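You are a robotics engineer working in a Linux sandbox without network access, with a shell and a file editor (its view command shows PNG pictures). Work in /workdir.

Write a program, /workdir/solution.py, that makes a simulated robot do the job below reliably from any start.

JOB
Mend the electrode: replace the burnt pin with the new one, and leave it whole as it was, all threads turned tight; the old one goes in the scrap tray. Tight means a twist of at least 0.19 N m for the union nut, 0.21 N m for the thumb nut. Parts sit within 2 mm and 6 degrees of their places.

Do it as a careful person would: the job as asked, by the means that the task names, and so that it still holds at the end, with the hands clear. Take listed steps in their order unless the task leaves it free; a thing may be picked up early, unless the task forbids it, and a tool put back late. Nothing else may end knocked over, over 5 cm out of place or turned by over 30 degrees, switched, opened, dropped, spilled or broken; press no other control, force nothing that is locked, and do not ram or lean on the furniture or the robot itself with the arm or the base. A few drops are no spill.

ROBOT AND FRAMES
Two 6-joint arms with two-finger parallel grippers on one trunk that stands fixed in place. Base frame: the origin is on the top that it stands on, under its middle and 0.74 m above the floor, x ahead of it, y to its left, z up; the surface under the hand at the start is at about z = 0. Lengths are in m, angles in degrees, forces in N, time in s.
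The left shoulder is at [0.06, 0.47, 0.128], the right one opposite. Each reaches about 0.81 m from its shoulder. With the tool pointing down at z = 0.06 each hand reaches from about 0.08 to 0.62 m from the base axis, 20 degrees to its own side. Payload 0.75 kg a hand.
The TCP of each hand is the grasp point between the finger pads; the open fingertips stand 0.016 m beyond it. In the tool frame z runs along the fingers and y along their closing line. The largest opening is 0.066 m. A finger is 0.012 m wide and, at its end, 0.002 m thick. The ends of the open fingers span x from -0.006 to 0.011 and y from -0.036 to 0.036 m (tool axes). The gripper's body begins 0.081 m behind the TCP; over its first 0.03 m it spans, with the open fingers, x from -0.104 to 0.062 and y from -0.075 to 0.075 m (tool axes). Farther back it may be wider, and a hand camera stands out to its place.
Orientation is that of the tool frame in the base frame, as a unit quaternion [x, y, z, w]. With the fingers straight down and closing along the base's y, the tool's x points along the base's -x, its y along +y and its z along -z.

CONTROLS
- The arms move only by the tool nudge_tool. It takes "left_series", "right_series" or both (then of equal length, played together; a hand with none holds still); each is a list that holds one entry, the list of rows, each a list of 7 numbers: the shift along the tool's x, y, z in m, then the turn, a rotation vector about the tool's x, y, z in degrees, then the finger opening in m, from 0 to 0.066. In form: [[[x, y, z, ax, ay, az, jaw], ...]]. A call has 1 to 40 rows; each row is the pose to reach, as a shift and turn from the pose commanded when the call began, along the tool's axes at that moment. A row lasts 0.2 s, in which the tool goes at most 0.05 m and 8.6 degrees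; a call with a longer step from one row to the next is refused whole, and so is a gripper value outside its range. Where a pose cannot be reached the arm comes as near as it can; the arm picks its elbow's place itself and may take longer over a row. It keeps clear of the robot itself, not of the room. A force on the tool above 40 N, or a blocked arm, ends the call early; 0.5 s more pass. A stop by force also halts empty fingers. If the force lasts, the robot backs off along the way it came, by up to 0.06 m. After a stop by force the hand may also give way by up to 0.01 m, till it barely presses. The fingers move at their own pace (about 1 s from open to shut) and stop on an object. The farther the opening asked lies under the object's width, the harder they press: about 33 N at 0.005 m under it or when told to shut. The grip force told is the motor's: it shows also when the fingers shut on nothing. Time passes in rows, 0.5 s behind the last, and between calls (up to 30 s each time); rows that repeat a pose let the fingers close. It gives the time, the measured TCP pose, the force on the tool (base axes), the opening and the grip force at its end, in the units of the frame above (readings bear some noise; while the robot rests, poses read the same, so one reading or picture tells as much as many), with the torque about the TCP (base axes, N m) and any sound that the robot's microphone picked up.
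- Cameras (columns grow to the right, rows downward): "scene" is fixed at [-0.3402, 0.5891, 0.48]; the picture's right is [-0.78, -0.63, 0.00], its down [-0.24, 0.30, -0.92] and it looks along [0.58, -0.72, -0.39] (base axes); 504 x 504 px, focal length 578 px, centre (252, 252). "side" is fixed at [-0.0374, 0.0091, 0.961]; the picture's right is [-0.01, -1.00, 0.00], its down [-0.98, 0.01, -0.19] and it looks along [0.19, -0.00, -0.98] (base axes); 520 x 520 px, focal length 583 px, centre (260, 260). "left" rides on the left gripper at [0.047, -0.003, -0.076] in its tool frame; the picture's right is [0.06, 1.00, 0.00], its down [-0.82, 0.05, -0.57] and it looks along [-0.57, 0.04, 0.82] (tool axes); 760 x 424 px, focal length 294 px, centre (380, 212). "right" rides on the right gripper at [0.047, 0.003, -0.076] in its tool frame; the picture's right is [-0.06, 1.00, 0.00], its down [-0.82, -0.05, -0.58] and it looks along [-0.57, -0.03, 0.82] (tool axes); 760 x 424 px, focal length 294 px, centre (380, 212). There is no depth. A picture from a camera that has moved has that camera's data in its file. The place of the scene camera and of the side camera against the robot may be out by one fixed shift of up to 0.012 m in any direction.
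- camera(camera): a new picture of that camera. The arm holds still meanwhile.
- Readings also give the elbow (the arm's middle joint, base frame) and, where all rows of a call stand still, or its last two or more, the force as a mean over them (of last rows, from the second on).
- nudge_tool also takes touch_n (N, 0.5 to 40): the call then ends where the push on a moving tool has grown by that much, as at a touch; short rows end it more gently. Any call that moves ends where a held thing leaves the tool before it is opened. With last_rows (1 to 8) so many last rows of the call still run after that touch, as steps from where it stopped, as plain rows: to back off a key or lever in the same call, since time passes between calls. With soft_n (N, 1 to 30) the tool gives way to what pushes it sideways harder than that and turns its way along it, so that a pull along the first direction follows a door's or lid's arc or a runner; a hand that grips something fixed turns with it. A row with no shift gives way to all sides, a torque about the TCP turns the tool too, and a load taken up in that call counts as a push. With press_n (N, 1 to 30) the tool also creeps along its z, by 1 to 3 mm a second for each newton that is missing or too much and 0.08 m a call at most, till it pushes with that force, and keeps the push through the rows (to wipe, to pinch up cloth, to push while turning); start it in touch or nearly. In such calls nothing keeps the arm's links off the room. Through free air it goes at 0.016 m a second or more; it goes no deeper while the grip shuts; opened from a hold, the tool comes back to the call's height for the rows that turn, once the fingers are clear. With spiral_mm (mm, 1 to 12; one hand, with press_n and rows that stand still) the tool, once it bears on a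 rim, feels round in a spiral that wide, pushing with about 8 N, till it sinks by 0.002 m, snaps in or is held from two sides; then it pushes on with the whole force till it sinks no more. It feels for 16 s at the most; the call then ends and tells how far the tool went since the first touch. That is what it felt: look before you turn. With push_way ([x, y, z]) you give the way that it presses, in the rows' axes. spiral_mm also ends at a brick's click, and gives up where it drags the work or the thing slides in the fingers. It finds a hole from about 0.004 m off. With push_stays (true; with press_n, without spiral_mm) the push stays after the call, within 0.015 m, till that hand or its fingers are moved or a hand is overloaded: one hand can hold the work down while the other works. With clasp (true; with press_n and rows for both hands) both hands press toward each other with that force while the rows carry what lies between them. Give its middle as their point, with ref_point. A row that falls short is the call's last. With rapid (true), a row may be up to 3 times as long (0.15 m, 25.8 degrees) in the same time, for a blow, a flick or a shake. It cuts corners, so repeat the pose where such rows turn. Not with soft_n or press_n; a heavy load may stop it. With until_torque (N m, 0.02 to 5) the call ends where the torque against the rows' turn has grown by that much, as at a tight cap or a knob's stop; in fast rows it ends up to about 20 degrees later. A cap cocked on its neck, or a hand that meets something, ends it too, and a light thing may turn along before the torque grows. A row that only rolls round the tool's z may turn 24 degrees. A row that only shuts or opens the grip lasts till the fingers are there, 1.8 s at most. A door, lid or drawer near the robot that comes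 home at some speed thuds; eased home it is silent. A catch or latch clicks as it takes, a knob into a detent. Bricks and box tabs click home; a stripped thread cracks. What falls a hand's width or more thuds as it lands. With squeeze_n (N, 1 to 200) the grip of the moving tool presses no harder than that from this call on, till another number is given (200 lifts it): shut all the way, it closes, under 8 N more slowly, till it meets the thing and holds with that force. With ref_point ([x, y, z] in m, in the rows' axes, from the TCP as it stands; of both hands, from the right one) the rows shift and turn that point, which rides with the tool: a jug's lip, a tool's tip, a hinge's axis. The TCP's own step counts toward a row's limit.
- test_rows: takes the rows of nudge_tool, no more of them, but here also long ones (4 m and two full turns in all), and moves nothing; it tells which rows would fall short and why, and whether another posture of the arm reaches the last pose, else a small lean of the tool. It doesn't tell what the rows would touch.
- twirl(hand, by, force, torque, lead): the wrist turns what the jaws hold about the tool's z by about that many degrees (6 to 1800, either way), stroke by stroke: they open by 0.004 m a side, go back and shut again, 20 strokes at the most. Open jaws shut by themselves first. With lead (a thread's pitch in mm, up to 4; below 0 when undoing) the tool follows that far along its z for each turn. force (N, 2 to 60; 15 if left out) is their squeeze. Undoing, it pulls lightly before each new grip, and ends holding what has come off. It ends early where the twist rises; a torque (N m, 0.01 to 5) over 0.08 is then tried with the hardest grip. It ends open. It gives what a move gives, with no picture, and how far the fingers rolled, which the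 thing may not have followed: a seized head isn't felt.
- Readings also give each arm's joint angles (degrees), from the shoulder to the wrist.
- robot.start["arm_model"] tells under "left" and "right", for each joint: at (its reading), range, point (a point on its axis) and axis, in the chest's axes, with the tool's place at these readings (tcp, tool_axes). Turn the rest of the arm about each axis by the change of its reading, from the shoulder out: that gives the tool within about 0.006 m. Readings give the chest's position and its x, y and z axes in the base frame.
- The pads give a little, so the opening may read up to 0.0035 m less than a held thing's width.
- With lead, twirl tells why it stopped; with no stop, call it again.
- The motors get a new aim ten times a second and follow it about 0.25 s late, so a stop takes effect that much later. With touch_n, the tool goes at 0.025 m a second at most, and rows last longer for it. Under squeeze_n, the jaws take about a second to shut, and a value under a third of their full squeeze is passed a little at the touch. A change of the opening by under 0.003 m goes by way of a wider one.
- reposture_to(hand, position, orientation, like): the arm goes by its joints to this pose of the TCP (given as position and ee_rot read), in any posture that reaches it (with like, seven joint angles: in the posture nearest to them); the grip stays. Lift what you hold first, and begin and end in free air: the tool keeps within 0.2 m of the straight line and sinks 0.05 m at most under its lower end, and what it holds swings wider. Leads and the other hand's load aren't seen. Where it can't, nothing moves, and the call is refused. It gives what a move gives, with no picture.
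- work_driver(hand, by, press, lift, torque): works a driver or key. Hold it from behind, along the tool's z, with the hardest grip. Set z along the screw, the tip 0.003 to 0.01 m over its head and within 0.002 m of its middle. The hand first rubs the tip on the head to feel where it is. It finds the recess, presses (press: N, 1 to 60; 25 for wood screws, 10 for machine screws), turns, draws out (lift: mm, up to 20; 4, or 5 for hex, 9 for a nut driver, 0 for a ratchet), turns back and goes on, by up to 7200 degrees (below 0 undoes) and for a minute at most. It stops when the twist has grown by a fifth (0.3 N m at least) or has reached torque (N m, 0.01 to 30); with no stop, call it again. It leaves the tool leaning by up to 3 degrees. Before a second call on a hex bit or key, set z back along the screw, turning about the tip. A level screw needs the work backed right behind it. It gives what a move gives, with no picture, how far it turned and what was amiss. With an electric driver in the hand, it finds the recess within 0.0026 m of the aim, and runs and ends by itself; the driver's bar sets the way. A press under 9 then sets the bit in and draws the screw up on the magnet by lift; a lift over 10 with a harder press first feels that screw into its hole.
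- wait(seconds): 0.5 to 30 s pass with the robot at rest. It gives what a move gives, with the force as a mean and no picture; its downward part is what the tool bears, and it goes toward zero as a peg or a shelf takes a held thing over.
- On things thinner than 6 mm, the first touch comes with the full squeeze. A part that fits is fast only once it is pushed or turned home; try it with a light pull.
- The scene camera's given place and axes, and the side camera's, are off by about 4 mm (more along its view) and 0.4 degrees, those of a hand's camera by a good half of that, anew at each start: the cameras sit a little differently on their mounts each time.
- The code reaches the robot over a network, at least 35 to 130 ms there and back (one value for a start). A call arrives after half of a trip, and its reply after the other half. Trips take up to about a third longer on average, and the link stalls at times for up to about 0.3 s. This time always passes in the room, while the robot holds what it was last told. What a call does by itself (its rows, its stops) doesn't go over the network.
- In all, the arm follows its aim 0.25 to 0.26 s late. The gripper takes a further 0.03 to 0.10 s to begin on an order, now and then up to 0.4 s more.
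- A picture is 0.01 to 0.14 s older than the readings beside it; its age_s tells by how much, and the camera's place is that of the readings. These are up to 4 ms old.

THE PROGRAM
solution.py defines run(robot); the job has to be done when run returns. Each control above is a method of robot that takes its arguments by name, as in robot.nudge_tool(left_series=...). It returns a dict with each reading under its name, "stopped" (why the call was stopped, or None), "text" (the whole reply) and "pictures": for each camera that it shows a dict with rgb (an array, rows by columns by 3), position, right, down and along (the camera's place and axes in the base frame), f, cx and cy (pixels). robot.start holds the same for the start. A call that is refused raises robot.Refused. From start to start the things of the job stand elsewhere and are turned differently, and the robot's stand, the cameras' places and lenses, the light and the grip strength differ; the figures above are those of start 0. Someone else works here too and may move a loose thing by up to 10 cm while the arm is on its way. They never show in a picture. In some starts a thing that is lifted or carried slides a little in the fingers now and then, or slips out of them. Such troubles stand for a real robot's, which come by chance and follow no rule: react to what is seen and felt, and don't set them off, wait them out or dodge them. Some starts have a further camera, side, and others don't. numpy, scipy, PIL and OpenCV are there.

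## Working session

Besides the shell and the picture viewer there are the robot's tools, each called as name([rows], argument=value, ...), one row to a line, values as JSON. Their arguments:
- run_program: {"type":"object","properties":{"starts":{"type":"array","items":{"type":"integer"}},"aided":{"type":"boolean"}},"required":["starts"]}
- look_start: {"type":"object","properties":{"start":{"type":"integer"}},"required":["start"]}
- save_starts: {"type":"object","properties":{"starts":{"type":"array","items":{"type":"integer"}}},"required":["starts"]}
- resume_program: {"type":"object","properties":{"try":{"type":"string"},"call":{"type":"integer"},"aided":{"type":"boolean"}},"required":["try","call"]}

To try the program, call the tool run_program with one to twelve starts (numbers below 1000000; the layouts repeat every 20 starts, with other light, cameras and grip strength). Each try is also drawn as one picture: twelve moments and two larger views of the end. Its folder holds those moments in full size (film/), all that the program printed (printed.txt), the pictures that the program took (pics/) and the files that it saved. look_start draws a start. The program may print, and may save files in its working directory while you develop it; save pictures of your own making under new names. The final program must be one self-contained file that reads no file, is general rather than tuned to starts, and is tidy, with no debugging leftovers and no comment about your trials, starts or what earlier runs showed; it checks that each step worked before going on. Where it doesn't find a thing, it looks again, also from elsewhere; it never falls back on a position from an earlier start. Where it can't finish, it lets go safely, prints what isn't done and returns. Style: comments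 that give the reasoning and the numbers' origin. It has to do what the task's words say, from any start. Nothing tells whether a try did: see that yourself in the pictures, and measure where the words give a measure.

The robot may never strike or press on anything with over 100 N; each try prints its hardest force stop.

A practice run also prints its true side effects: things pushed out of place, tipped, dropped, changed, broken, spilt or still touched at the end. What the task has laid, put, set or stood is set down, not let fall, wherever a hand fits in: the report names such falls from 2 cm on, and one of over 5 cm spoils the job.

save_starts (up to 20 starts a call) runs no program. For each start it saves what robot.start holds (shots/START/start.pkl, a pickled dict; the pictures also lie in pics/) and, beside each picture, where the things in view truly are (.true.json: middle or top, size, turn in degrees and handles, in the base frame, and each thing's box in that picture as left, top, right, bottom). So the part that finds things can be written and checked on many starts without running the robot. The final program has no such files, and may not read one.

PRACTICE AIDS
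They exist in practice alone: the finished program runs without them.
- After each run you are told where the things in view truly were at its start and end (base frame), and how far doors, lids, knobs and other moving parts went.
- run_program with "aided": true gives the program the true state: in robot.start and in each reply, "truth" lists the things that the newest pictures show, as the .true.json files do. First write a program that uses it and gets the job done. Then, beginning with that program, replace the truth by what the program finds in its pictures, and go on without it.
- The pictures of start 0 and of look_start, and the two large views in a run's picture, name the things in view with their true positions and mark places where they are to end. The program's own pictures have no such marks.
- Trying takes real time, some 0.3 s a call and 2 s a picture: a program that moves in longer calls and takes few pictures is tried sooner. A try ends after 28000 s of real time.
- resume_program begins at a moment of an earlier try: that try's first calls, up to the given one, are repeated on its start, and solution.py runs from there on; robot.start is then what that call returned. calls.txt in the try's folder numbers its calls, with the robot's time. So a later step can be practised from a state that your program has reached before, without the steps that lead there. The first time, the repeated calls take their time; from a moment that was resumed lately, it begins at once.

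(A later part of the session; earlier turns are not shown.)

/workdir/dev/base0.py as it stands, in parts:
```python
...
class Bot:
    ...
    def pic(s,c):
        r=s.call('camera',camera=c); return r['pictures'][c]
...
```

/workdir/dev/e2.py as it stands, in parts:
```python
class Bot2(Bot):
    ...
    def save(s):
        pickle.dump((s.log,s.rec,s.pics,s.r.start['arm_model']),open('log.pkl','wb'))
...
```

View /tmp/m.png

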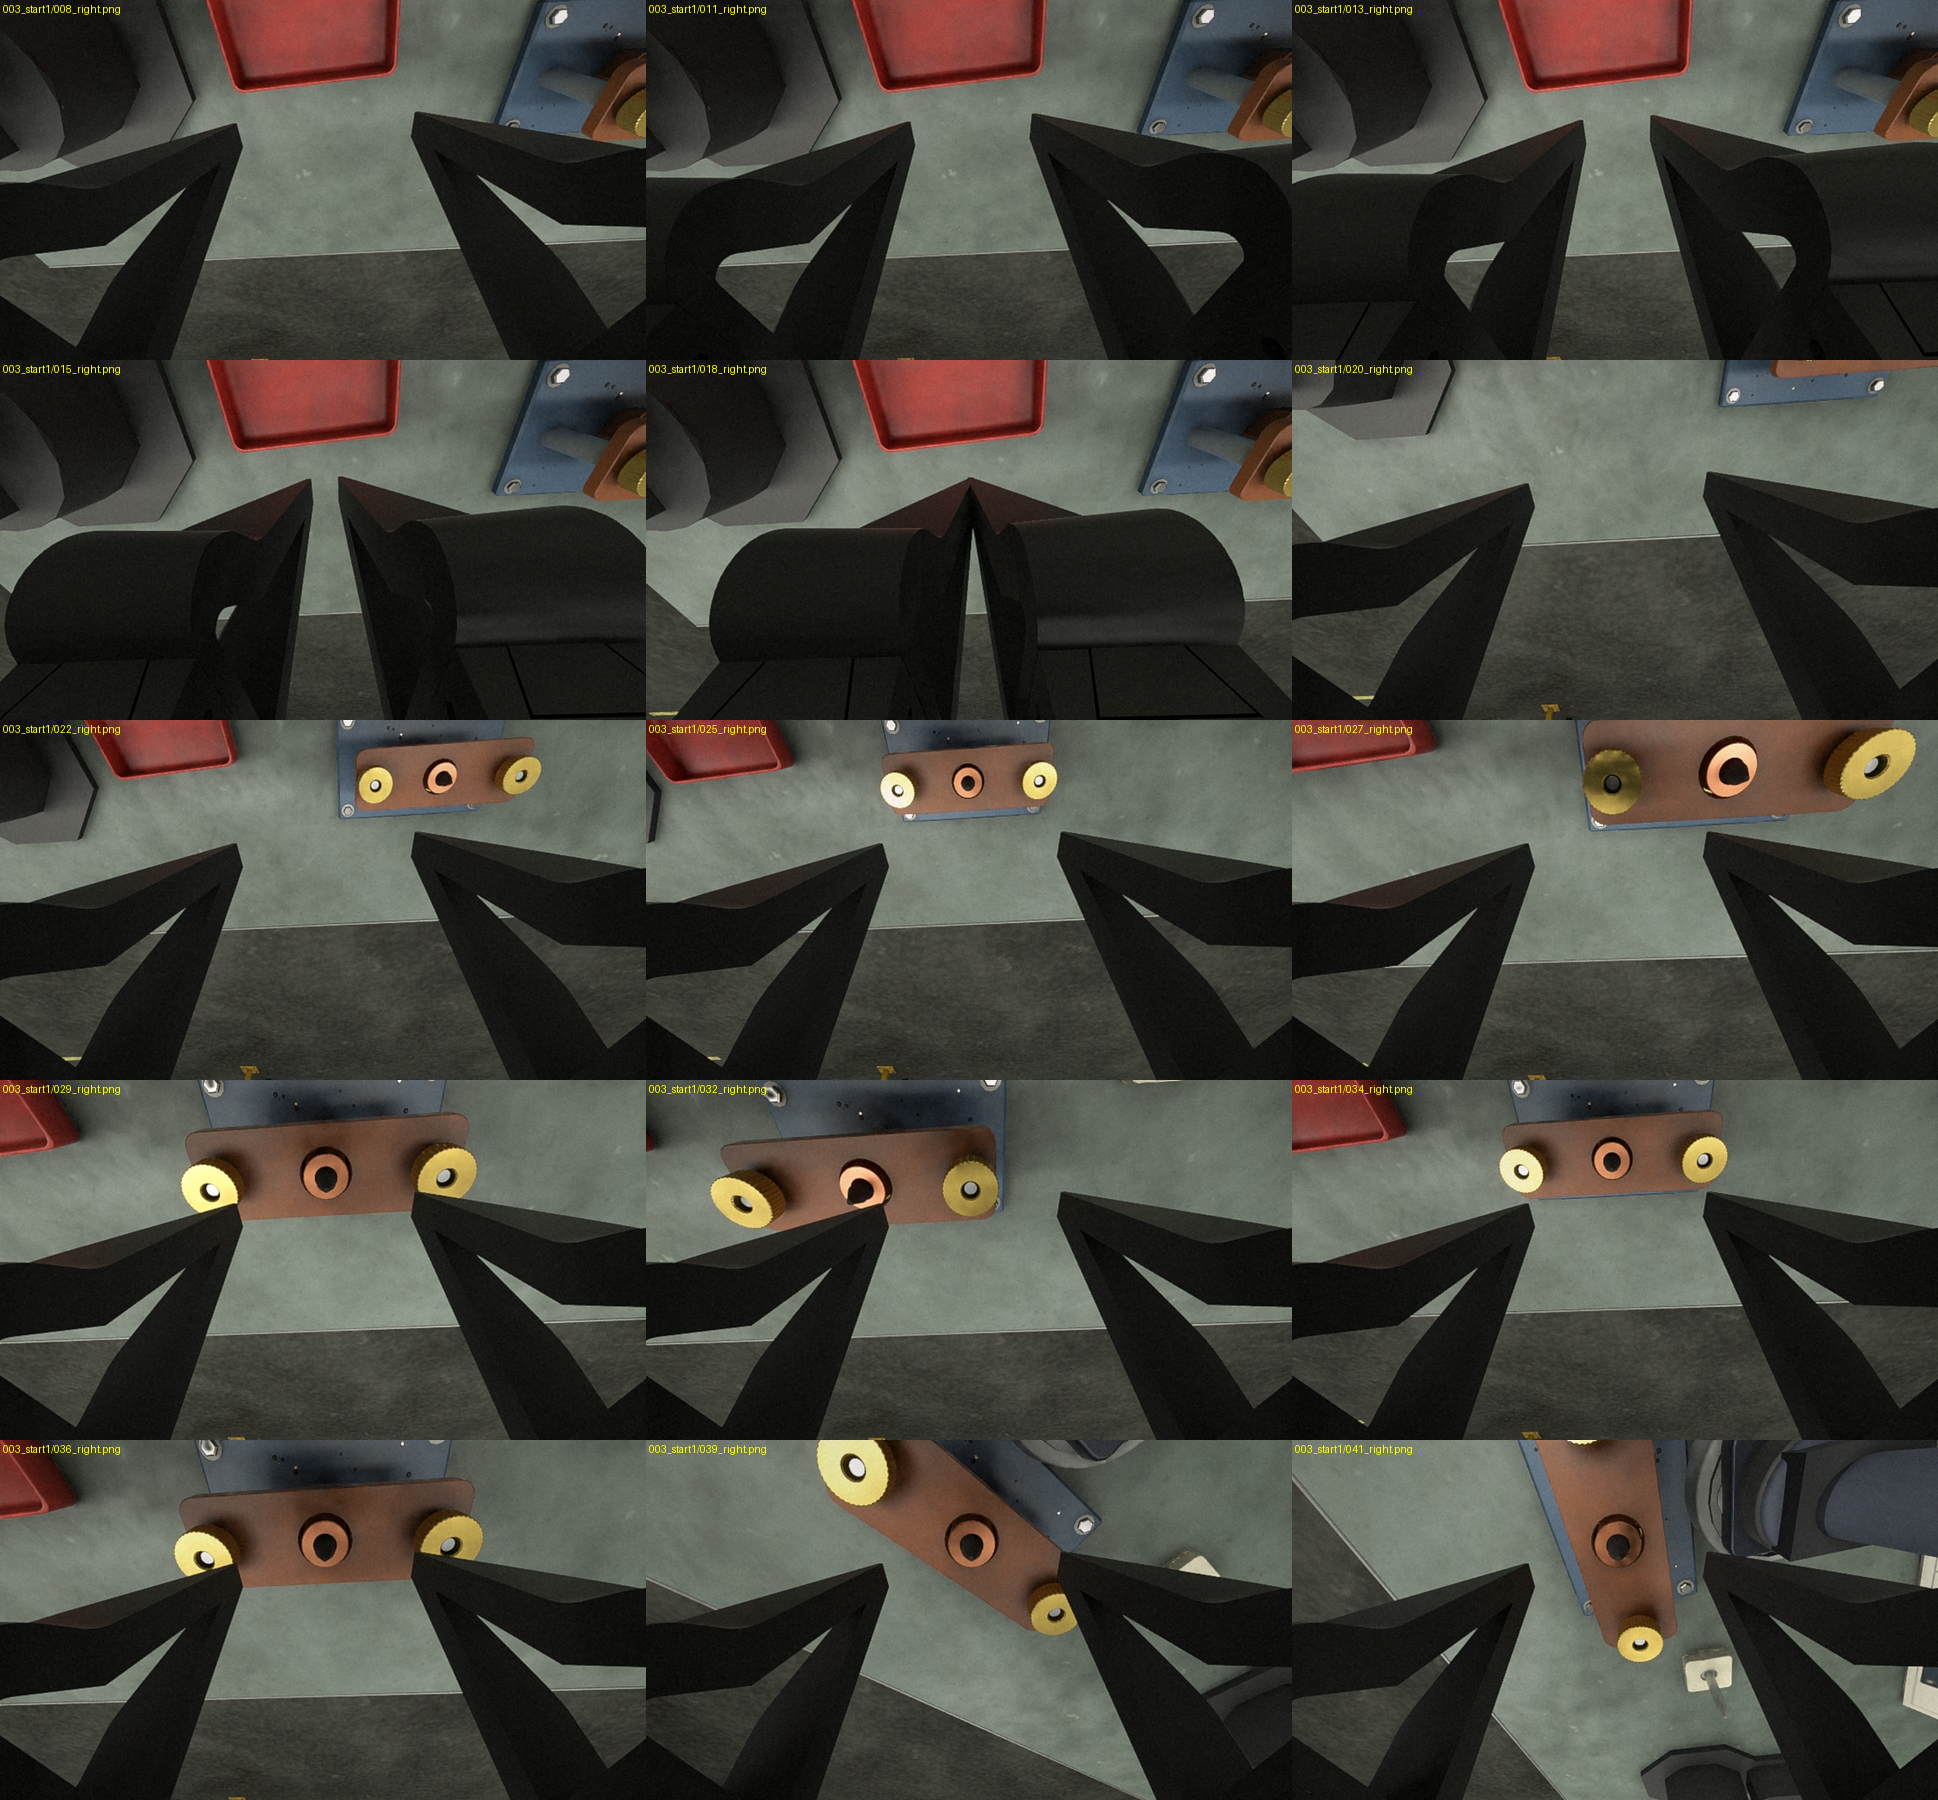

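```bash
cd /workdir/dev; cat > kin.py <<'EOF'
import numpy as np, pickle
from scipy.spatial.transform import Rotation as Rot
np.set_printoptions(precision=2, suppress=True, linewidth=200)
class Kin:
    def __init__(s,m,chest):
        k=[0,1,3,4,5,6]
        s.q0=np.radians(np.array(m['at'])[k]); s.pt=np.array(m['point'])[k]+chest
        a=np.array(m['axis'])[k]; s.ax=a/np.linalg.norm(a,axis=1)[:,None]
        s.p=np.array(m['tcp'])+chest; s.R=Rot.from_matrix(np.array(m['tool_axes']).T).as_matrix()
    def fk(s,q):
        R=np.eye(3); t=np.zeros(3); A=[];P=[]
        for a,p,d in zip(s.ax,s.pt,q-s.q0):
            A.append(R@a); P.append(R@p+t)
            r=Rot.from_rotvec(a*d).as_matrix()
            t=t+R@(p-r@p); R=R@r
        p=R@s.p+t; A=np.array(A); s.A=A; s.P=np.array(P)
        return p,R@s.R,np.vstack([np.cross(A,p-s.P).T,A.T])
    def ik(s,p,R,q):
        for i in range(20):
            p1,R1,J=s.fk(q)
            e=np.r_[p-p1,Rot.from_matrix(R@R1.T).as_rotvec()]
            q=q+np.linalg.solve(J,e)
            if np.abs(e).max()<1e-7: break
        return q
EOF
cat > a1.py <<'EOF'
from kin import *
import sys
log,rec,pics,am=pickle.load(open(sys.argv[1]+'/log.pkl','rb'))
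K={h:Kin(am[h],np.array(log[0][2]['chest position'])) for h in am}
prev={}
for h,(p,R),r in rec:
    if h!='right': continue
    q=np.radians(np.array(r[h+'_joint angles'])[[0,1,3,4,5,6]])
    pm=np.array(r[h+'_position']); Rm=Rot.from_quat(r[h+'_ee_rot']).as_matrix()
    pf,Rf,J=K[h].fk(q)
    qm=K[h].ik(pm,Rm,q); qc=K[h].ik(p,R,q)
    tau=J.T@np.r_[r[h+'_force'],r[h+'_wrist_torque']]
    print('fk',((pf-pm)*1000).round(1),'dqc',np.degrees(qc-prev.get(h,qc)).round(1),'cmd-q',np.degrees(qc-q),'tau',tau)
    prev[h]=qc
EOF
python3 a1.py ../runs/003_start0 | awk 'NR<30 || NR>45'
```

```text
fk [ 0.3 -0.3 -0. ] dqc [0. 0. 0. 0. 0. 0.] cmd-q [ 0.    0.21 -0.08  0.14  0.01 -0.23] tau [-0.36  1.65  4.54 -0.08  2.92 -0.02]
fk [-0.   0.1  0. ] dqc [ 17.2 -33.7  44.    0.  -10.3  17.2] cmd-q [ 0.   -0.23  0.04  0.24  0.22  0.06] tau [ 0.03 -0.2  -2.81  0.01 -1.22 -0.  ]
fk [-0.  -0.1 -0.1] dqc [ 17.   -3.4  29.7   0.  -26.3  17. ] cmd-q [ 0.54  0.62  0.13  0.45 -0.14  0.38] tau [-0.11 -0.9  -1.39 -0.06  0.04 -0.01]
fk [-0.2 -0.4 -0.2] dqc [0. 0. 0. 0. 0. 0.] cmd-q [ 0.44  0.62 -0.07  0.45  0.06  0.28] tau [-0.09 -0.61 -1.02  0.02  0.18 -0.03]
fk [-0.1 -0.1  0. ] dqc [ 0.  0.  0.  0. -0.  0.] cmd-q [ 0.14  0.62 -0.17  0.65  0.26 -0.12] tau [-0.39 -0.81 -1.68 -0.22 -0.08  0.03]
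fk [-0.5 -0.2  0.1] dqc [-0. -0.  0. -0.  0. -0.] cmd-q [ 0.04  0.52 -0.17  0.65  0.16 -0.22] tau [-0.2  -0.73 -0.18 -0.24  0.23 -0.03]
fk [-0.2 -0.  -0.1] dqc [ 0.  0. -0. -0.  0.  0.] cmd-q [ 0.24  0.42 -0.17  0.45  0.16  0.08] tau [ 0.15 -0.6  -1.15  0.03 -0.34 -0.03]
fk [0.1 0.  0.1] dqc [ 0. -0.  0. -0.  0. -0.] cmd-q [ 0.14  0.42 -0.17  0.75  0.16 -0.12] tau [-0.07 -0.25  0.28  0.06  0.28  0.  ]
fk [-0.   0.1 -0.1] dqc [-13.2  10.8 -26.5  -0.   15.7 -13.2] cmd-q [-0.68  0.81 -1.09  0.64  0.51 -0.73] tau [0.22 0.66 3.31 0.12 1.46 0.02]
fk [ 0.2 -0.2  0.5] dqc [  4.8  18.4 -20.4   0.    2.1   4.8] cmd-q [-0.1   0.76 -1.23  0.65  0.49 -0.05] tau [-0.07  1.25  4.27 -0.06  2.21 -0.03]
fk [-0.2 -0.1 -0.2] dqc [  2.8  22.8 -33.6   0.   10.7   2.8] cmd-q [-0.07  0.51 -1.08  0.65  0.39  0.09] tau [-0.09  2.27  5.3   0.01  3.9  -0.04]
fk [ 0.   0.2 -0.3] dqc [ -4.1 -13.3  37.8  -0.  -24.5  -4.1] cmd-q [-0.28 -1.06  0.33  0.65 -0.15 -0.34] tau [ 0.09 -0.15 -4.4  -0.07 -3.    0.03]
fk [ 0.2 -0.2 -0.5] dqc [  4.1  10.8 -14.6  -0.    3.7   4.1] cmd-q [-0.07 -0.02 -0.45  0.65  0.29 -0.02] tau [-0.14  1.55  4.74 -0.03  2.94 -0.01]
fk [ 0.4 -0.5 -0.4] dqc [  1.2  14.8 -25.2  -0.   10.4   1.2] cmd-q [ 0.   -0.2  -0.14  0.65  0.05  0.06] tau [-0.25  2.79  5.61 -0.09  4.25 -0.03]
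fk [0.  0.1 0.1] dqc [ -1.2 -14.9  15.7  -0.   -0.8  -1.2] cmd-q [-0.47 -1.65  0.74  0.65  0.13 -0.42] tau [ 0.55 -0.87 -5.19  0.23 -4.42  0.02]
fk [ 0.  -0.   0.4] dqc [-0.   0.   9.5  0.  -9.5 -0. ] cmd-q [-0.27 -1.32  0.75  0.65 -0.31 -0.32] tau [ 0.53 -0.59 -4.55  0.17 -3.34  0.01]
fk [-0.4 -0.1  0.1] dqc [ -0.   0.  -0.  -0.   0. -40.] cmd-q [-0.27 -1.21  0.23  0.63  0.02 -0.52] tau [ 0.01 -0.41 -5.21 -0.09 -3.96  0.04]
fk [-0.3 -0.2 -0.2] dqc [  0.   0.  -0.  -0.   0. -40.] cmd-q [-0.26 -1.2   0.22  0.6  -0.17 -0.22] tau [ 0.21  1.35 -0.45 -0.01 -1.09 -0.01]
fk [-0.4 -0.1  0.1] dqc [  0.   0.  -0.  -0.  -0. -50.] cmd-q [-0.26 -1.1   0.12  0.67 -0.08 -0.41] tau [ 0.66 -0.04 -3.18  0.15 -2.5   0.01]
fk [-0.2  0.   0.4] dqc [  0.  -0.   0.  -0.  -0. -50.] cmd-q [-0.15 -1.01  0.13  0.56 -0.22 -0.3 ] tau [ 0.58  1.2  -0.51  0.16 -1.01  0.01]
fk [-0.2  0.1 -0.4] dqc [ -0.    0.   -0.    0.    0.1 100. ] cmd-q [-0.06 -1.    0.12  0.5   0.13 -0.02] tau [ 0.32  0.08 -4.04  0.22 -3.24 -0.05]
fk [ 0.1 -0.2  0. ] dqc [-0. -0.  0.  0. -0. 80.] cmd-q [-0.07 -0.92  0.05  0.55 -0.11  0.28] tau [ 0.12 -0.4  -3.14 -0.09 -2.26 -0.03]
fk [ 0.2 -0.   0.3] dqc [ 0. -0.  0. -0. -0. 40.] cmd-q [-0.06 -0.82  0.06  0.44 -0.15  0.18] tau [ 0.    1.52  0.91 -0.11 -0.04 -0.04]
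fk [ 0.3 -0.8 -0.1] dqc [ 0. -0.  0. -0. -0. 40.] cmd-q [-0.06 -0.82  0.06  0.62 -0.17 -0.11] tau [-0.14  0.35 -2.06  0.05 -1.8  -0.02]
fk [ 0.  -0.4  0.3] dqc [ -6.9   3.3  -5.4   0.    2.1 -86.9] cmd-q [-0.32  0.22 -0.07  0.55 -0.32 -0.38] tau [-0.03  1.01  4.03  0.09  2.94  0.  ]
fk [-0.3  0.  -0.2] dqc [-0.   1.4  7.3  0.  -8.7 -0. ] cmd-q [-0.22  0.32  0.54  0.55 -0.33 -0.28] tau [-0.13 -1.7  -1.31 -0.15 -0.06  0.03]
fk [-0.3 -0.  -0.2] dqc [ -7.4 -29.2  30.7  -0.   -1.5  -7.4] cmd-q [-0.14 -0.84  0.43  0.35  0.23 -0.31] tau [-0.25  0.05 -3.7  -0.28 -2.73 -0.03]
fk [-0.3 -0.5 -0.3] dqc [ 13.   13.5 -25.6   0.   12.1  13. ] cmd-q [-0.02  0.78 -1.16  0.35  0.2   0.02] tau [-0.28  1.38  4.48 -0.05  2.55  0.  ]
fk [-0.3 -0.2  0.3] dqc [-0.  0. -0. -0.  0. -0.] cmd-q [-0.02  0.78 -0.96  0.35  0.2   0.02] tau [ 0.08  1.31  4.3   0.14  2.42 -0.02]
fk [ 0.1 -0.1  0.4] dqc [ 0.1  0.4 -0.6 -0.   0.2  0.1] cmd-q [-0.27  0.38 -0.53  0.45  0.17 -0.32] tau [0.04 1.48 4.48 0.09 2.49 0.01]
fk [-0.1 -0.3 -0.7] dqc [ 0.1  0.4 -0.6 -0.   0.2  0.1] cmd-q [-0.21  0.38 -0.72  0.45  0.15 -0.27] tau [-0.02  1.21  4.48  0.01  2.66  0.  ]
fk [ 0.  -0.6  0.1] dqc [ 0.1  0.4 -0.6 -0.   0.2  0.1] cmd-q [-0.16  0.39 -0.6   0.45  0.13 -0.21] tau [0.13 1.18 4.51 0.13 2.69 0.  ]
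fk [-0.  -0.2  0.6] dqc [ 0.1  0.4 -0.6 -0.   0.2  0.1] cmd-q [-0.1   0.6  -0.8   0.45  0.22 -0.16] tau [0.   1.14 4.53 0.07 2.78 0.02]
fk [-0.  -0.4 -0.2] dqc [ 0.1  0.4 -0.6 -0.   0.2  0.1] cmd-q [-0.05  0.51 -0.8   0.45  0.21 -0.1 ] tau [-0.03  1.38  4.51  0.04  2.65 -0.02]
fk [ 0.1 -0.2 -0. ] dqc [ 0.1  0.4 -0.6 -0.   0.2  0.1] cmd-q [ 0.    0.52 -0.8   0.45  0.2  -0.05] tau [ 0.13  1.41  4.63  0.1   2.75 -0.05]
fk [0.2 0.  0.4] dqc [-0.1 -0.4  0.6  0.  -0.2 -0.1] cmd-q [-0.05  0.11 -0.1   0.45  0.01 -0.1 ] tau [-0.02  0.2   1.23  0.02  0.84 -0.04]
fk [ 0.   0.2 -0.1] dqc [-0.1 -0.4  0.6  0.  -0.2 -0.1] cmd-q [-0.1  -0.3   0.2   0.45 -0.08 -0.16] tau [-0.28 -1.57 -3.73 -0.07 -1.91 -0.  ]
fk [0.1 0.3 0.4] dqc [-0.1 -0.4  0.6  0.  -0.2 -0.1] cmd-q [-0.16 -0.71  0.4   0.45 -0.07 -0.21] tau [-0.38 -0.92 -4.13 -0.15 -2.6  -0.03]
fk [0.1 0.  0.1] dqc [-0.1 -0.4  0.6  0.  -0.2 -0.1] cmd-q [-0.21 -1.12  0.28  0.45 -0.05 -0.27] tau [ 0.02 -0.28 -4.68  0.01 -3.34 -0.03]
fk [ 0.  -0.   0.1] dqc [-0.1 -0.4  0.6  0.  -0.2 -0.1] cmd-q [-0.27 -1.12  0.27  0.45 -0.03 -0.32] tau [-0.21 -0.54 -4.81 -0.02 -3.3  -0.01]
fk [-0.1 -0.   0.7] dqc [-0.1 -0.4  0.6  0.  -0.2 -0.1] cmd-q [-0.32 -1.12  0.34  0.45 -0.1  -0.38] tau [-0.18 -0.53 -5.03 -0.06 -3.44 -0.04]
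fk [-0.1  0.  -0.2] dqc [-0.1 -0.4  0.6  0.  -0.2 -0.1] cmd-q [-0.38 -1.22  0.42  0.45 -0.07 -0.33] tau [ 0.27 -0.31 -4.69  0.2  -3.3   0.04]
fk [-0.1  0.2  0. ] dqc [-0.1 -0.4  0.6  0.  -0.2 -0.1] cmd-q [-0.44 -1.22  0.48  0.45 -0.14 -0.39] tau [ 0.25 -0.42 -4.94  0.13 -3.42  0.03]
fk [-0.1 -0.1 -0.4] dqc [ 0.1  0.8 -1.1 -0.   0.3  0.1] cmd-q [-0.32 -0.42 -0.56  0.45  0.2  -0.38] tau [0.35 2.17 3.36 0.22 1.24 0.01]
fk [-0.2 -0.  -0.2] dqc [ 0.  -0.  -0.4 -0.   0.4  0. ] cmd-q [-0.32 -0.43 -0.83  0.45  0.38 -0.38] tau [0.26 2.25 2.89 0.2  0.85 0.07]
fk [-0.1  0.1 -0.1] dqc [ 0.  -0.  -0.4 -0.   0.4  0. ] cmd-q [-0.32 -0.43 -0.71  0.45  0.36 -0.38] tau [-0.23  1.88  2.97 -0.07  1.09  0.  ]
fk [-0.  -0.1  0.2] dqc [ 0.  -0.  -0.4 -0.   0.4  0. ] cmd-q [-0.32 -0.33 -0.69  0.45  0.34 -0.38] tau [ 0.09  2.33  3.29  0.12  1.1  -0.02]
fk [-0.3  0.1  0.6] dqc [ 0.   0.  -0.4 -0.   0.4  0. ] cmd-q [-0.32 -0.33 -0.77  0.45  0.42 -0.38] tau [0.04 1.74 1.93 0.08 0.33 0.02]
fk [-0.3 -0.5  0.1] dqc [ 0.   0.  -0.4 -0.   0.4  0. ] cmd-q [-0.32 -0.33 -0.66  0.45  0.21 -0.38] tau [-0.15  1.97  3.25 -0.07  1.29  0.02]
fk [-0.2  0.1  0.6] dqc [ 0.   0.  -0.4 -0.   0.4  0. ] cmd-q [-0.32 -0.32 -0.66  0.45  0.29 -0.38] tau [0.41 2.56 3.27 0.22 0.97 0.03]
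fk [-0.2  0.1  0.4] dqc [-0.  -0.   0.4  0.  -0.4 -0. ] cmd-q [-0.32 -0.33 -0.26  0.45 -0.09 -0.38] tau [0.11 1.01 0.71 0.1  0.11 0.03]
fk [-0.3 -0.2  0.2] dqc [-0.  -0.   0.4  0.  -0.4 -0. ] cmd-q [-0.32 -0.33  0.13  0.45 -0.08 -0.28] tau [-0.06 -0.76 -2.06 -0.01 -1.02  0.03]
fk [ 0.1 -0.2  0.4] dqc [-0.  -0.   0.4  0.  -0.4 -0. ] cmd-q [-0.22 -0.33  0.51  0.45 -0.26 -0.28] tau [ 0.19 -1.6  -3.66  0.11 -1.82  0.02]
fk [ 0.1 -0.3  0. ] dqc [-0.   0.   0.4  0.  -0.4 -0. ] cmd-q [-0.22 -0.33  0.59  0.45 -0.24 -0.28] tau [ 0.05 -1.51 -2.84  0.04 -1.19 -0.02]
fk [ 0.2 -0.2 -0.1] dqc [-0.   0.   0.4  0.  -0.4 -0. ] cmd-q [-0.22 -0.33  0.17  0.45 -0.02 -0.28] tau [ 0.43 -1.32 -3.53  0.25 -1.84  0.02]
fk [ 0.1 -0.2  0.1] dqc [-0.   0.   0.4  0.  -0.4 -0. ] cmd-q [-0.22 -0.32  0.44  0.45 -0.2  -0.28] tau [ 0.26 -1.19 -3.06  0.11 -1.54  0.01]
fk [ 0.1 -0.3 -0.1] dqc [-0.   0.   0.4  0.  -0.4 -0. ] cmd-q [-0.22 -0.31  0.51  0.45 -0.28 -0.28] tau [ 0.16 -1.28 -2.92  0.08 -1.37 -0.01]
fk [ 0.2 -0.3  0.1] dqc [-0.   0.   0.4  0.  -0.4 -0. ] cmd-q [-0.22 -0.3   0.48  0.45 -0.26 -0.28] tau [-0.22 -1.35 -3.26 -0.08 -1.63 -0.01]
fk [0.1 0.  0.2] dqc [ 0.  -0.  -0.7 -0.   0.8  0. ] cmd-q [-0.22 -0.32 -0.26  0.45  0.3  -0.28] tau [-0.11  0.7   0.38  0.01 -0.31 -0.02]
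fk [-0.2 -0.   0. ] dqc [-15.8 -43.4  26.7  -0.   16.8 -15.8] cmd-q [-0.95  0.24  0.03  0.34  0.45 -0.89] tau [ 0.12 -0.47 -2.87  0.07 -1.47  0.05]
```

```bash
cd /workdir; python3 -c "
from PIL import Image
import glob
a=sorted(glob.glob('runs/003_start1/pics/*_right.png'))
b=sorted(glob.glob('runs/003_start0/pics/*_left.png'))
M=Image.new('RGB',(1800,1400))
M.paste(Image.open(a[10]).crop((200,0,560,140)).resize((1800,700),Image.NEAREST),(0,0))
M.paste(Image.open(b[10]).crop((200,0,560,140)).resize((1800,700),Image.NEAREST),(0,700))
M.save('/tmp/a.png')
"
```

```text
(no output)
```

View /tmp/a.png

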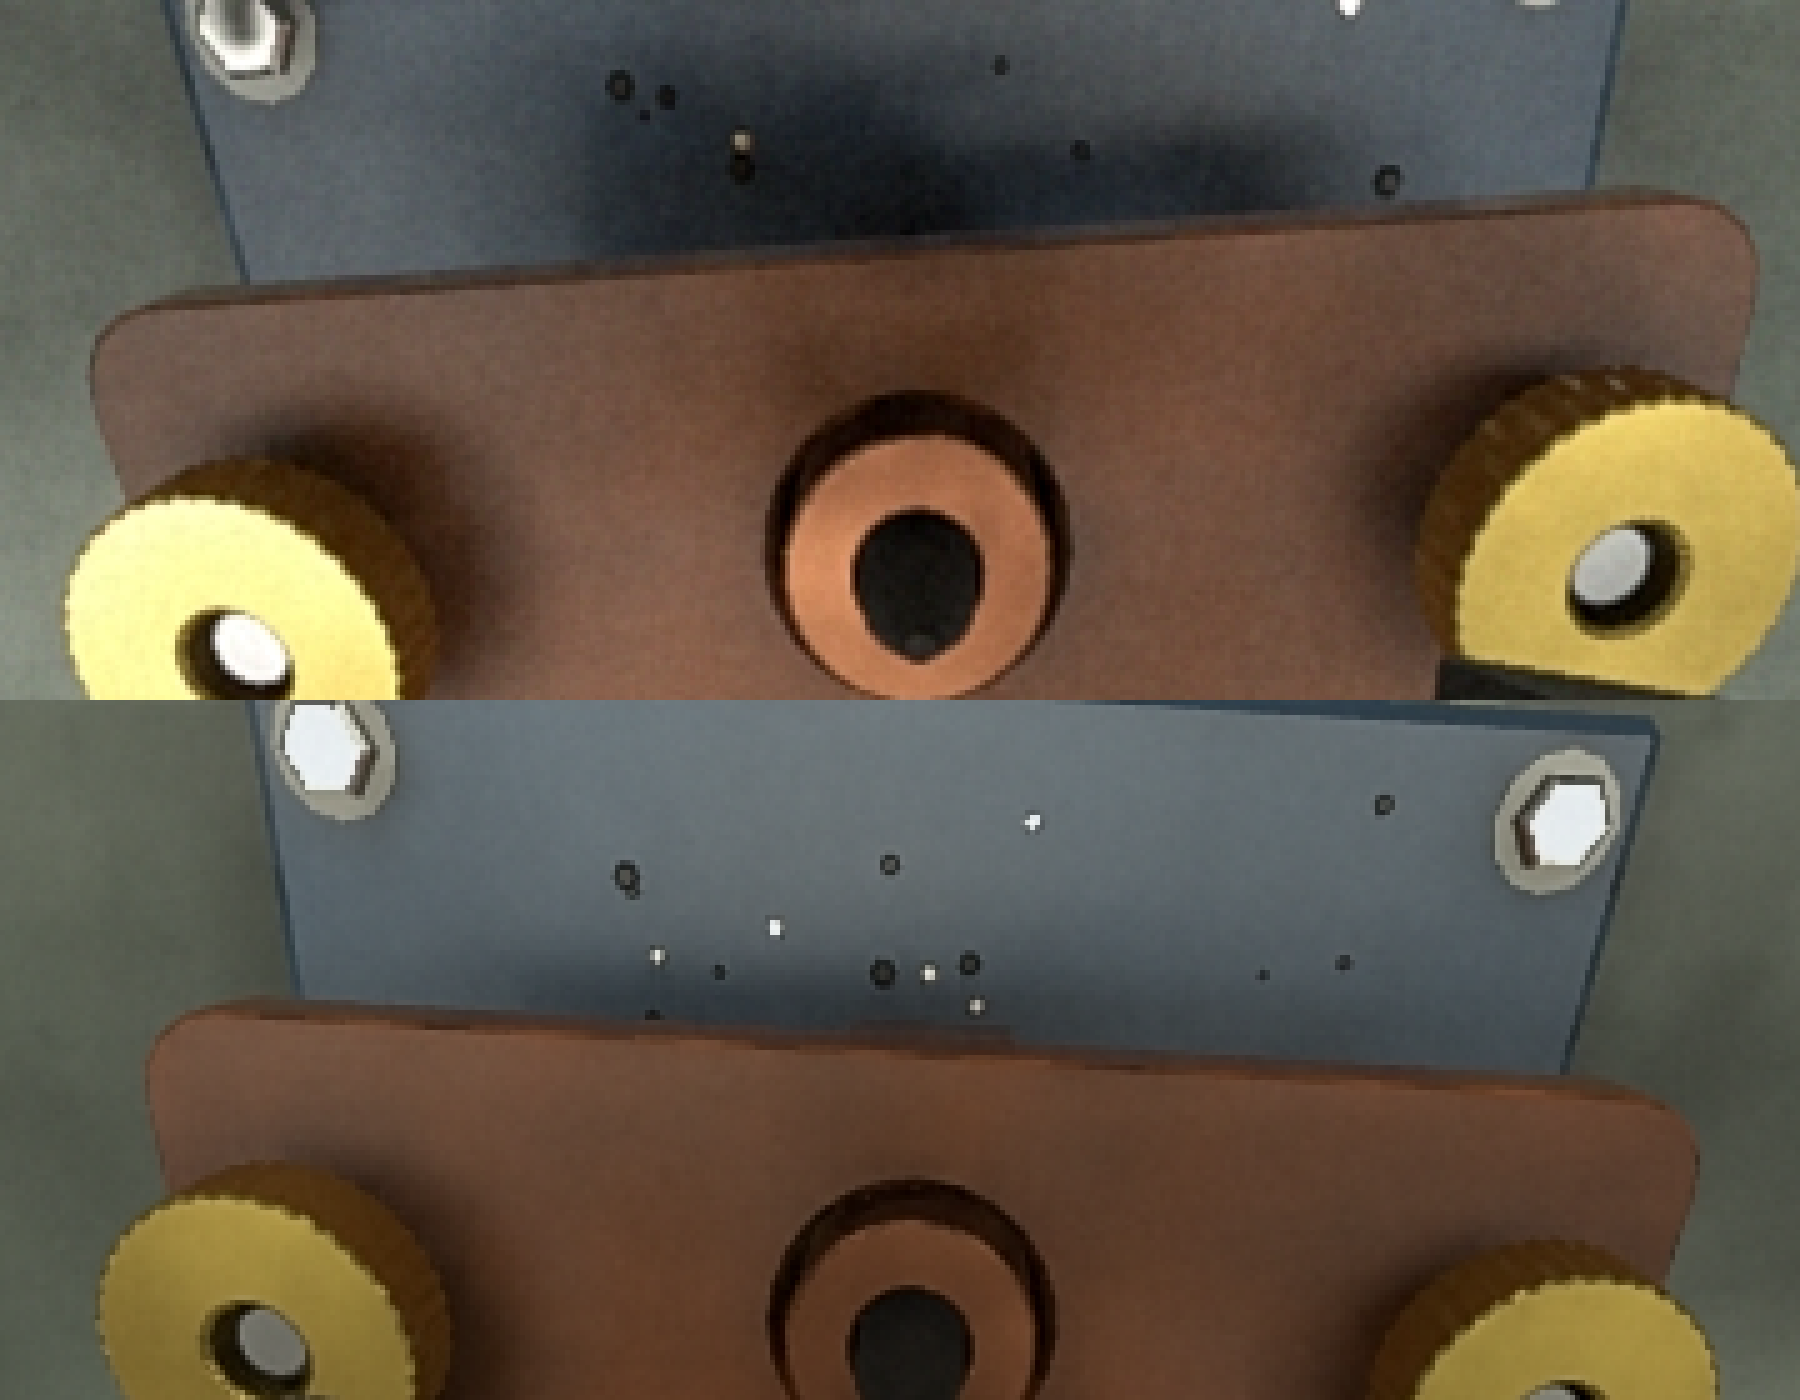

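```bash
cd /workdir/dev; cat > vis.py <<'EOF'
import numpy as np, cv2
from scipy.spatial.transform import Rotation as Rot
np.set_printoptions(precision=2, suppress=True, linewidth=200)
MM=0.001
def pose(p=(0,0,0),R=None):
    T=np.eye(4); T[:3,3]=p
    if R is not None: T[:3,:3]=R
    return T
def turn(v): return Rot.from_rotvec(v).as_matrix()
def inv(T): return pose(-T[:3,:3].T@T[:3,3],T[:3,:3].T)
def apply(T,P): return P@T[:3,:3].T+T[:3,3]
def twist(x): return pose(x[:3],turn(x[3:]))
def untwist(T): return np.r_[T[:3,3],Rot.from_matrix(T[:3,:3]).as_rotvec()]

class Solid:
    def __init__(s,z0,z1,r,core=(0,0),at=(0,0),holes=(),r_top=None,edges='tbsh'):
        s.z0,s.z1,s.r=z0*MM,z1*MM,r*MM
        s.rt=s.r if r_top is None else r_top*MM
        s.core=np.array(core)*MM; s.at=np.array(at)*MM
        s.holes=[np.array(h)*MM for h in holes]; s.edges=edges
    def outline(s,centre,core,r,z,n):
        """n = (per quarter arc, per long side, per short side)"""
        P=[];T=[]
        for k,sg in enumerate([(1,1),(-1,1),(-1,-1),(1,-1)]):
            a=(k+(np.arange(n[0])+.5)/max(n[0],1))*np.pi/2
            P.append(centre+core*sg+r*np.c_[np.cos(a),np.sin(a)]); T.append(np.c_[-np.sin(a),np.cos(a)])
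            a=(k+1)*np.pi/2; o=np.array([np.cos(a),np.sin(a)]); t=np.array([-o[1],o[0]])
            m=n[1+k%2]
            u=(np.arange(m)+.5)/max(m,1)*2*core[k%2]
            P.append(centre+core*sg+r*o+u[:,None]*t); T.append(np.tile(t,(m,1)))
        P=np.vstack(P);T=np.vstack(T)
        return np.c_[P,np.full(len(P),z)],np.c_[T,np.zeros(len(T))]
    def samples(s,eye,step):
        out=[]
        cnt=lambda r,core:(int(r*np.pi/2/step+.7),int(2*core[0]/step),int(2*core[1]/step))
        if 't' in s.edges: out.append(s.outline(s.at,s.core,s.rt,s.z1,cnt(s.rt,s.core)))
        if 'b' in s.edges: out.append(s.outline(s.at,s.core,s.r,s.z0,cnt(s.r,s.core)))
        if 'h' in s.edges:
            for x,y,r in s.holes: out.append(s.outline(s.at+[x,y],np.zeros(2),r,s.z1,cnt(r,(0,0))))
        if 's' in s.edges and not s.core.any():
            d=eye[:2]-s.at; D=np.hypot(*d)
            r_eye=s.r+(s.rt-s.r)*(eye[2]-s.z0)/(s.z1-s.z0)
            if D>abs(r_eye):
                m=max(1,int((s.z1-s.z0)/step)); u=((np.arange(m)+.5)/m)[:,None]
                for sg in(1,-1):
                    a=np.arctan2(d[1],d[0])+sg*np.arccos(r_eye/D); o=np.array([np.cos(a),np.sin(a)])
                    A=np.r_[s.at+s.r*o,s.z0]; B=np.r_[s.at+s.rt*o,s.z1]
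                    out.append((A+u*(B-A),np.tile((B-A)/np.linalg.norm(B-A),(m,1))))
        return out
    def hides(s,P,eye,grow=-0.00015):
        D=eye-P; L=np.linalg.norm(D,axis=1); dz=np.where(np.abs(D[:,2])<1e-9,1e-9,D[:,2])
        ta=(s.z0-grow-P[:,2])/dz; tb=(s.z1+grow-P[:,2])/dz
        t0=np.clip(np.minimum(ta,tb),0,1); t1=np.clip(np.maximum(ta,tb),0,1)
        # nearest approach to the axis is among the points tried, so thin posts are not stepped over
        tc=np.clip(((s.at-P[:,:2])*D[:,:2]).sum(1)/((D[:,:2]**2).sum(1)+1e-12),t0,t1)
        t=np.c_[t0[:,None]+(t1-t0)[:,None]*np.linspace(0,1,7),tc]
        Q=P[:,None]+t[...,None]*D[:,None]; xy=Q[...,:2]-s.at
        r=s.r+(s.rt-s.r)*(Q[...,2]-s.z0)/(s.z1-s.z0)
        e=np.abs(xy)-s.core
        inside=np.linalg.norm(np.maximum(e,0),axis=2)+np.minimum(e.max(2),0)<r+grow
        for x,y,rh in s.holes: inside&=np.linalg.norm(xy-[x,y],axis=2)>rh-grow
        return inside.any(1)&(t1>t0)

class View:
    def __init__(s,pic):
        s.rgb=np.asarray(pic['rgb']); s.f=pic['f']; s.c=np.array([pic['cx'],pic['cy']])-0.5
        s.h,s.w=s.rgb.shape[:2]
        s.read=pose(pic['position'],Rot.from_matrix(np.c_[pic['right'],pic['down'],pic['along']]).as_matrix())
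        im=cv2.GaussianBlur(s.rgb.astype(np.float32),(0,0),0.8)
        y=im.mean(2,keepdims=True)
        ch=y+2.0*(cv2.GaussianBlur(im-y,(0,0),0.7))
        k=1/(cv2.GaussianBlur(y,(0,0),2.0)[...,None]+30)/np.sqrt(3)
        s.gx=cv2.Sobel(ch,cv2.CV_32F,1,0,ksize=3)/8*k; s.gy=cv2.Sobel(ch,cv2.CV_32F,0,1,ksize=3)/8*k
        s.blind=np.zeros((s.h,s.w),bool)
    def project(s,C): return s.c+s.f*C[...,:2]/np.maximum(C[...,2:],1e-4)
    def profile(s,uv,n,d):
        Q=(uv[:,None]+d[None,:,None]*n[:,None]).astype(np.float32)
        gx,gy=(cv2.remap(g,Q[...,0],Q[...,1],cv2.INTER_CUBIC,borderMode=cv2.BORDER_CONSTANT) for g in(s.gx,s.gy))
        nx,ny=n[:,0,None,None],n[:,1,None,None]
        return np.linalg.norm(gx*nx+gy*ny,axis=2),np.linalg.norm(gy*nx-gx*ny,axis=2)
    def peaks(s,uv,n,reach):
        d=np.arange(-reach,reach+.01,0.5)
        a,b=s.profile(uv,n,d)
        l,m,r=a[:,:-2],a[:,1:-1],a[:,2:]
        ok=(m>l)&(m>=r)&(m>1.8*b[:,1:-1])
        at=d[1:-1]+0.25*(r-l)/np.maximum(2*m-l-r,1e-9)*ok
        st=np.where(ok,np.clip((m-0.012)/0.04,0,1)*np.sqrt(m/(m+0.1))*1.5,0)
        return at,st

def visible(view,T,solids,others=(),px=3.0):
    """T: body in camera. others: (solids, body in camera)"""
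    eye=inv(T)[:3,3]; P=[];D=[];I=[]
    for i,so in enumerate(solids):
        step=px*np.linalg.norm(eye-[*so.at,so.z1])/view.f
        for p,t in so.samples(eye,step): P.append(p);D.append(t);I.append(np.full(len(p),i))
    P,D,I=np.vstack(P),np.vstack(D),np.concatenate(I)
    C=apply(T,P); uv=view.project(C)
    ok=(C[:,2]>0.02)&(uv>2).all(1)&(uv<[view.w-3,view.h-3]).all(1)
    k=uv[ok].round().astype(int); ok[ok]=~view.blind[k[:,1],k[:,0]]
    P,D,I=P[ok],D[ok],I[ok]
    ok=np.ones(len(P),bool)
    for so in solids: ok&=~so.hides(P,eye)
    for ss,To in others:
        B=inv(To); Q=apply(B@T,P)
        for so in ss: ok&=~so.hides(Q,B[:3,3],0.0003)
    return P[ok],D[ok],I[ok]

def linear(view,T,P,D):
    C=apply(T,P); uv=view.project(C)
    t=view.project(C+1e-4*D@T[:3,:3].T)-uv
    n=np.c_[t[:,1],-t[:,0]]/(np.linalg.norm(t,axis=1,keepdims=True)+1e-12)
    g=view.f/C[:,2:]*np.c_[n,-(n*C[:,:2]).sum(1)/C[:,2]]
    gb=g@T[:3,:3]
    return uv,n,np.c_[gb,np.cross(P,gb)]

def fit(view,T0,solids,prior,others=(),scales=(6,4,2.5,1.5,1,0.7),start=None):
    """prior: information on the body's twist about T0, in its own frame"""
    T=T0 if start is None else start
    for sc in scales:
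        P,D,I=visible(view,T,solids,others)
        if len(P)<10: return T,np.zeros((6,6)),0,0
        uv,n,J=linear(view,T,P,D)
        at,st=view.peaks(uv,n,int(3*sc+1))
        x0=untwist(inv(T0)@T); x=np.zeros(6)
        for _ in range(5):
            r=J@x
            w=st*np.exp(-0.5*((at-r[:,None])/sc)**2); S=w.sum(1)
            goal=(w*at).sum(1)/(S+1e-9); c=S/(S+0.15)
            W=c/(sc*sc*6)
            H=J.T@(W[:,None]*J)
            x=np.linalg.solve(H+prior,J.T@(W*goal)-prior@x0)
        T=T@twist(x)
    view.dbg=(P,I,uv,n,goal-J@x,c,J@x)
    return T,H,c.mean(),len(P)

def vote(view,T,solids,reach,others=()):
    P,D,I=visible(view,T,solids,others,px=4)
    uv,n,J=linear(view,T,P,D)
    k=uv.round().astype(int); b=np.round(np.arctan2(n[:,1],n[:,0])/np.pi*8).astype(int)%8
    if not hasattr(view,'maps'):
        view.maps=[]
        for a in np.arange(8)*np.pi/8:
            al=np.linalg.norm(view.gx*np.cos(a)+view.gy*np.sin(a),axis=2); ac=np.linalg.norm(view.gy*np.cos(a)-view.gx*np.sin(a),axis=2)
            m=np.clip((al-1.5*ac-0.01)/0.04,0,1).astype(np.float32)
            view.maps.append(cv2.GaussianBlur(cv2.dilate(m,np.ones((3,3))),(0,0),1.2))
    S=np.zeros((2*reach+1,)*2,np.float32)
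    M=[np.pad(m,reach) for m in view.maps]
    for (u,v),j in zip(k,b): S+=M[j][v:v+2*reach+1,u:u+2*reach+1]
    v,u=np.unravel_index(S.argmax(),S.shape)
    a=np.r_[(uv.mean(0)-view.c)/view.f,1]; c=a+np.r_[np.array([u-reach,v-reach])/view.f,0]
    R=Rot.align_vectors([c],[a])[0].as_matrix()
    return pose(R=R)@T,S.max()/len(P)

def draw(view,T,solids,others=(),sc=2,im=None,col=(0,255,0)):
    if im is None: im=cv2.resize(view.rgb[...,::-1],None,fx=sc,fy=sc,interpolation=cv2.INTER_CUBIC)
    P,D,I=visible(view,T,solids,others)
    for u in view.project(apply(T,P)): cv2.circle(im,tuple(((u+.5)*sc-.5).round().astype(int).tolist()),1 if sc>1 else 0,col,-1)
    return im
EOF
cat > a2.py <<'EOF'
from vis import *
import pickle,sys
log,rec,pics,am=pickle.load(open('../runs/003_start0/log.pkl','rb'))
guard=[Solid(72,82,7,core=(65,18),holes=[(0,0,13)])]
nuts=[Solid(86,100,14,at=(x,0),holes=[(0,0,4.7)]) for x in(-58,58)]
face=[Solid(70,88,10,holes=[(0,0,4.7)])]
S=guard+nuts+face
J=pose([0.15,0,0],turn([0,0,-np.pi/2]))
ims=[]
for h,tag,p,r,cmd in pics:
    if tag!='jig' or h!='right': continue
    v=View(p); v.blind=cv2.dilate((cv2.GaussianBlur(v.rgb.max(2),(0,0),2)<36).astype(np.uint8),np.ones((7,7)))>0
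    T0=inv(v.read)@J
    try:
        T1,s=vote(v,T0,S,40)
    except Exception as e: continue
    T,H,q,n=fit(v,T1,S,np.diag([1/.01**2]*3+[1/.05**2]*3))
    Cw=J@inv(T); d=untwist(Cw@inv(v.read))
    print(r[h+'_position'],round(s,2),round(q,2),n,'cam err',(Cw[:3,3]-v.read[:3,3])*1000,np.degrees(d[3:]))
    ims.append((v,T))
pickle.dump([(v.rgb,T) for v,T in ims],open('/tmp/t.pkl','wb'))
# orthophoto at z=10
out=[]
for v,T in [ims[i] for i in(1,2,6,7,9,12)]:
    X,Y=np.meshgrid(np.arange(-100,100,.25),np.arange(-70,70,.25))
    uv=v.project(apply(T,np.dstack([X,Y,0*X+10])*MM)).astype(np.float32)
    o=cv2.remap(v.rgb[...,::-1].copy(),uv[...,0],uv[...,1],cv2.INTER_CUBIC)
    o[::40,::4]=(0,255,255); o[::4,::40]=(0,255,255)
    out.append(o)
cv2.imwrite('/tmp/a.png',np.vstack([np.hstack(out[i:i+2]) for i in(0,2,4)]))
EOF
python3 a2.py
```

```text
[0.1479, -0.203, 0.2484] 0.7 0.7 319 cam err [-5.5   6.85  0.94] [ 1.1  -1.36 -2.41]
[0.1505, -0.1037, 0.2481] 0.76 0.71 433 cam err [-6.8   9.59 -0.73] [ 0.95 -1.4  -2.4 ]
[0.1514, -0.0022, 0.249] 0.8 0.68 438 cam err [-6.17  6.19 -2.71] [ 1.95 -1.1  -2.36]
[0.1705, -0.0568, 0.1541] 0.58 0.63 586 cam err [-7.95  8.55 -2.25] [ 0.76 -1.96 -2.32]
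[0.1513, -0.0009, 0.148] 0.62 0.64 610 cam err [-8.13  5.45 -3.5 ] [ 2.12 -1.83 -1.94]
[0.1518, 0.058, 0.1478] 0.57 0.63 613 cam err [-7.37  6.07 -2.42] [ 2.09 -1.23 -2.01]
[0.1492, 0.0048, 0.1899] 0.71 0.64 567 cam err [-7.96  5.81 -3.18] [ 1.98 -1.5  -2.13]
[0.1504, 0.0023, 0.1425] 0.63 0.64 596 cam err [-8.05  5.37 -3.6 ] [ 2.05 -1.79 -1.91]
[0.1506, 0.0015, 0.141] 0.62 0.55 652 cam err [-8.22  6.82 -3.95] [ 1.24 -1.35 -2.14]
[0.1503, 0.0009, 0.1413] 0.69 0.59 431 cam err [-10.01  -3.73 -13.36] [ 6.   -1.6  -2.52]
[0.1507, 0.0006, 0.1413] 0.62 0.58 515 cam err [-7.97  4.04 -2.39] [ 0.75 -1.62 -2.04]
[0.1509, -0.0001, 0.1419] 0.63 0.61 651 cam err [-3.96  2.8  -1.81] [ 0.94 -1.   -2.06]
[0.1516, 0.0009, 0.1427] 0.68 0.54 468 cam err [-11.39  -8.73 -13.34] [ 6.82 -2.28 -2.29]
[0.1512, 0.0, 0.1426] 0.62 0.63 630 cam err [-8.07  4.99 -3.45] [ 2.21 -1.83 -1.87]
[0.1508, -0.0002, 0.1431] 0.59 0.55 670 cam err [-5.57  3.37 -1.08] [ 2.79 -1.4  -1.52]
[0.1513, 0.0004, 0.1435] 0.7 0.63 495 cam err [-4.04  5.01 -1.78] [ 1.52 -1.74 -2.09]
[0.2087, -0.0008, 0.1512] 0.54 0.65 231 cam err [-1.56 10.88 -0.99] [ 0.61  0.25 -2.27]
[0.2107, 0.0013, 0.1057] 0.4 0.57 309 cam err [-2.89 11.42  1.03] [ 0.92  0.66 -2.17]
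[0.2119, -0.1471, 0.1572] 0.74 0.87 32 cam err [-2.81  1.17  0.4 ] [ 2.05 -0.89 -1.78]
```

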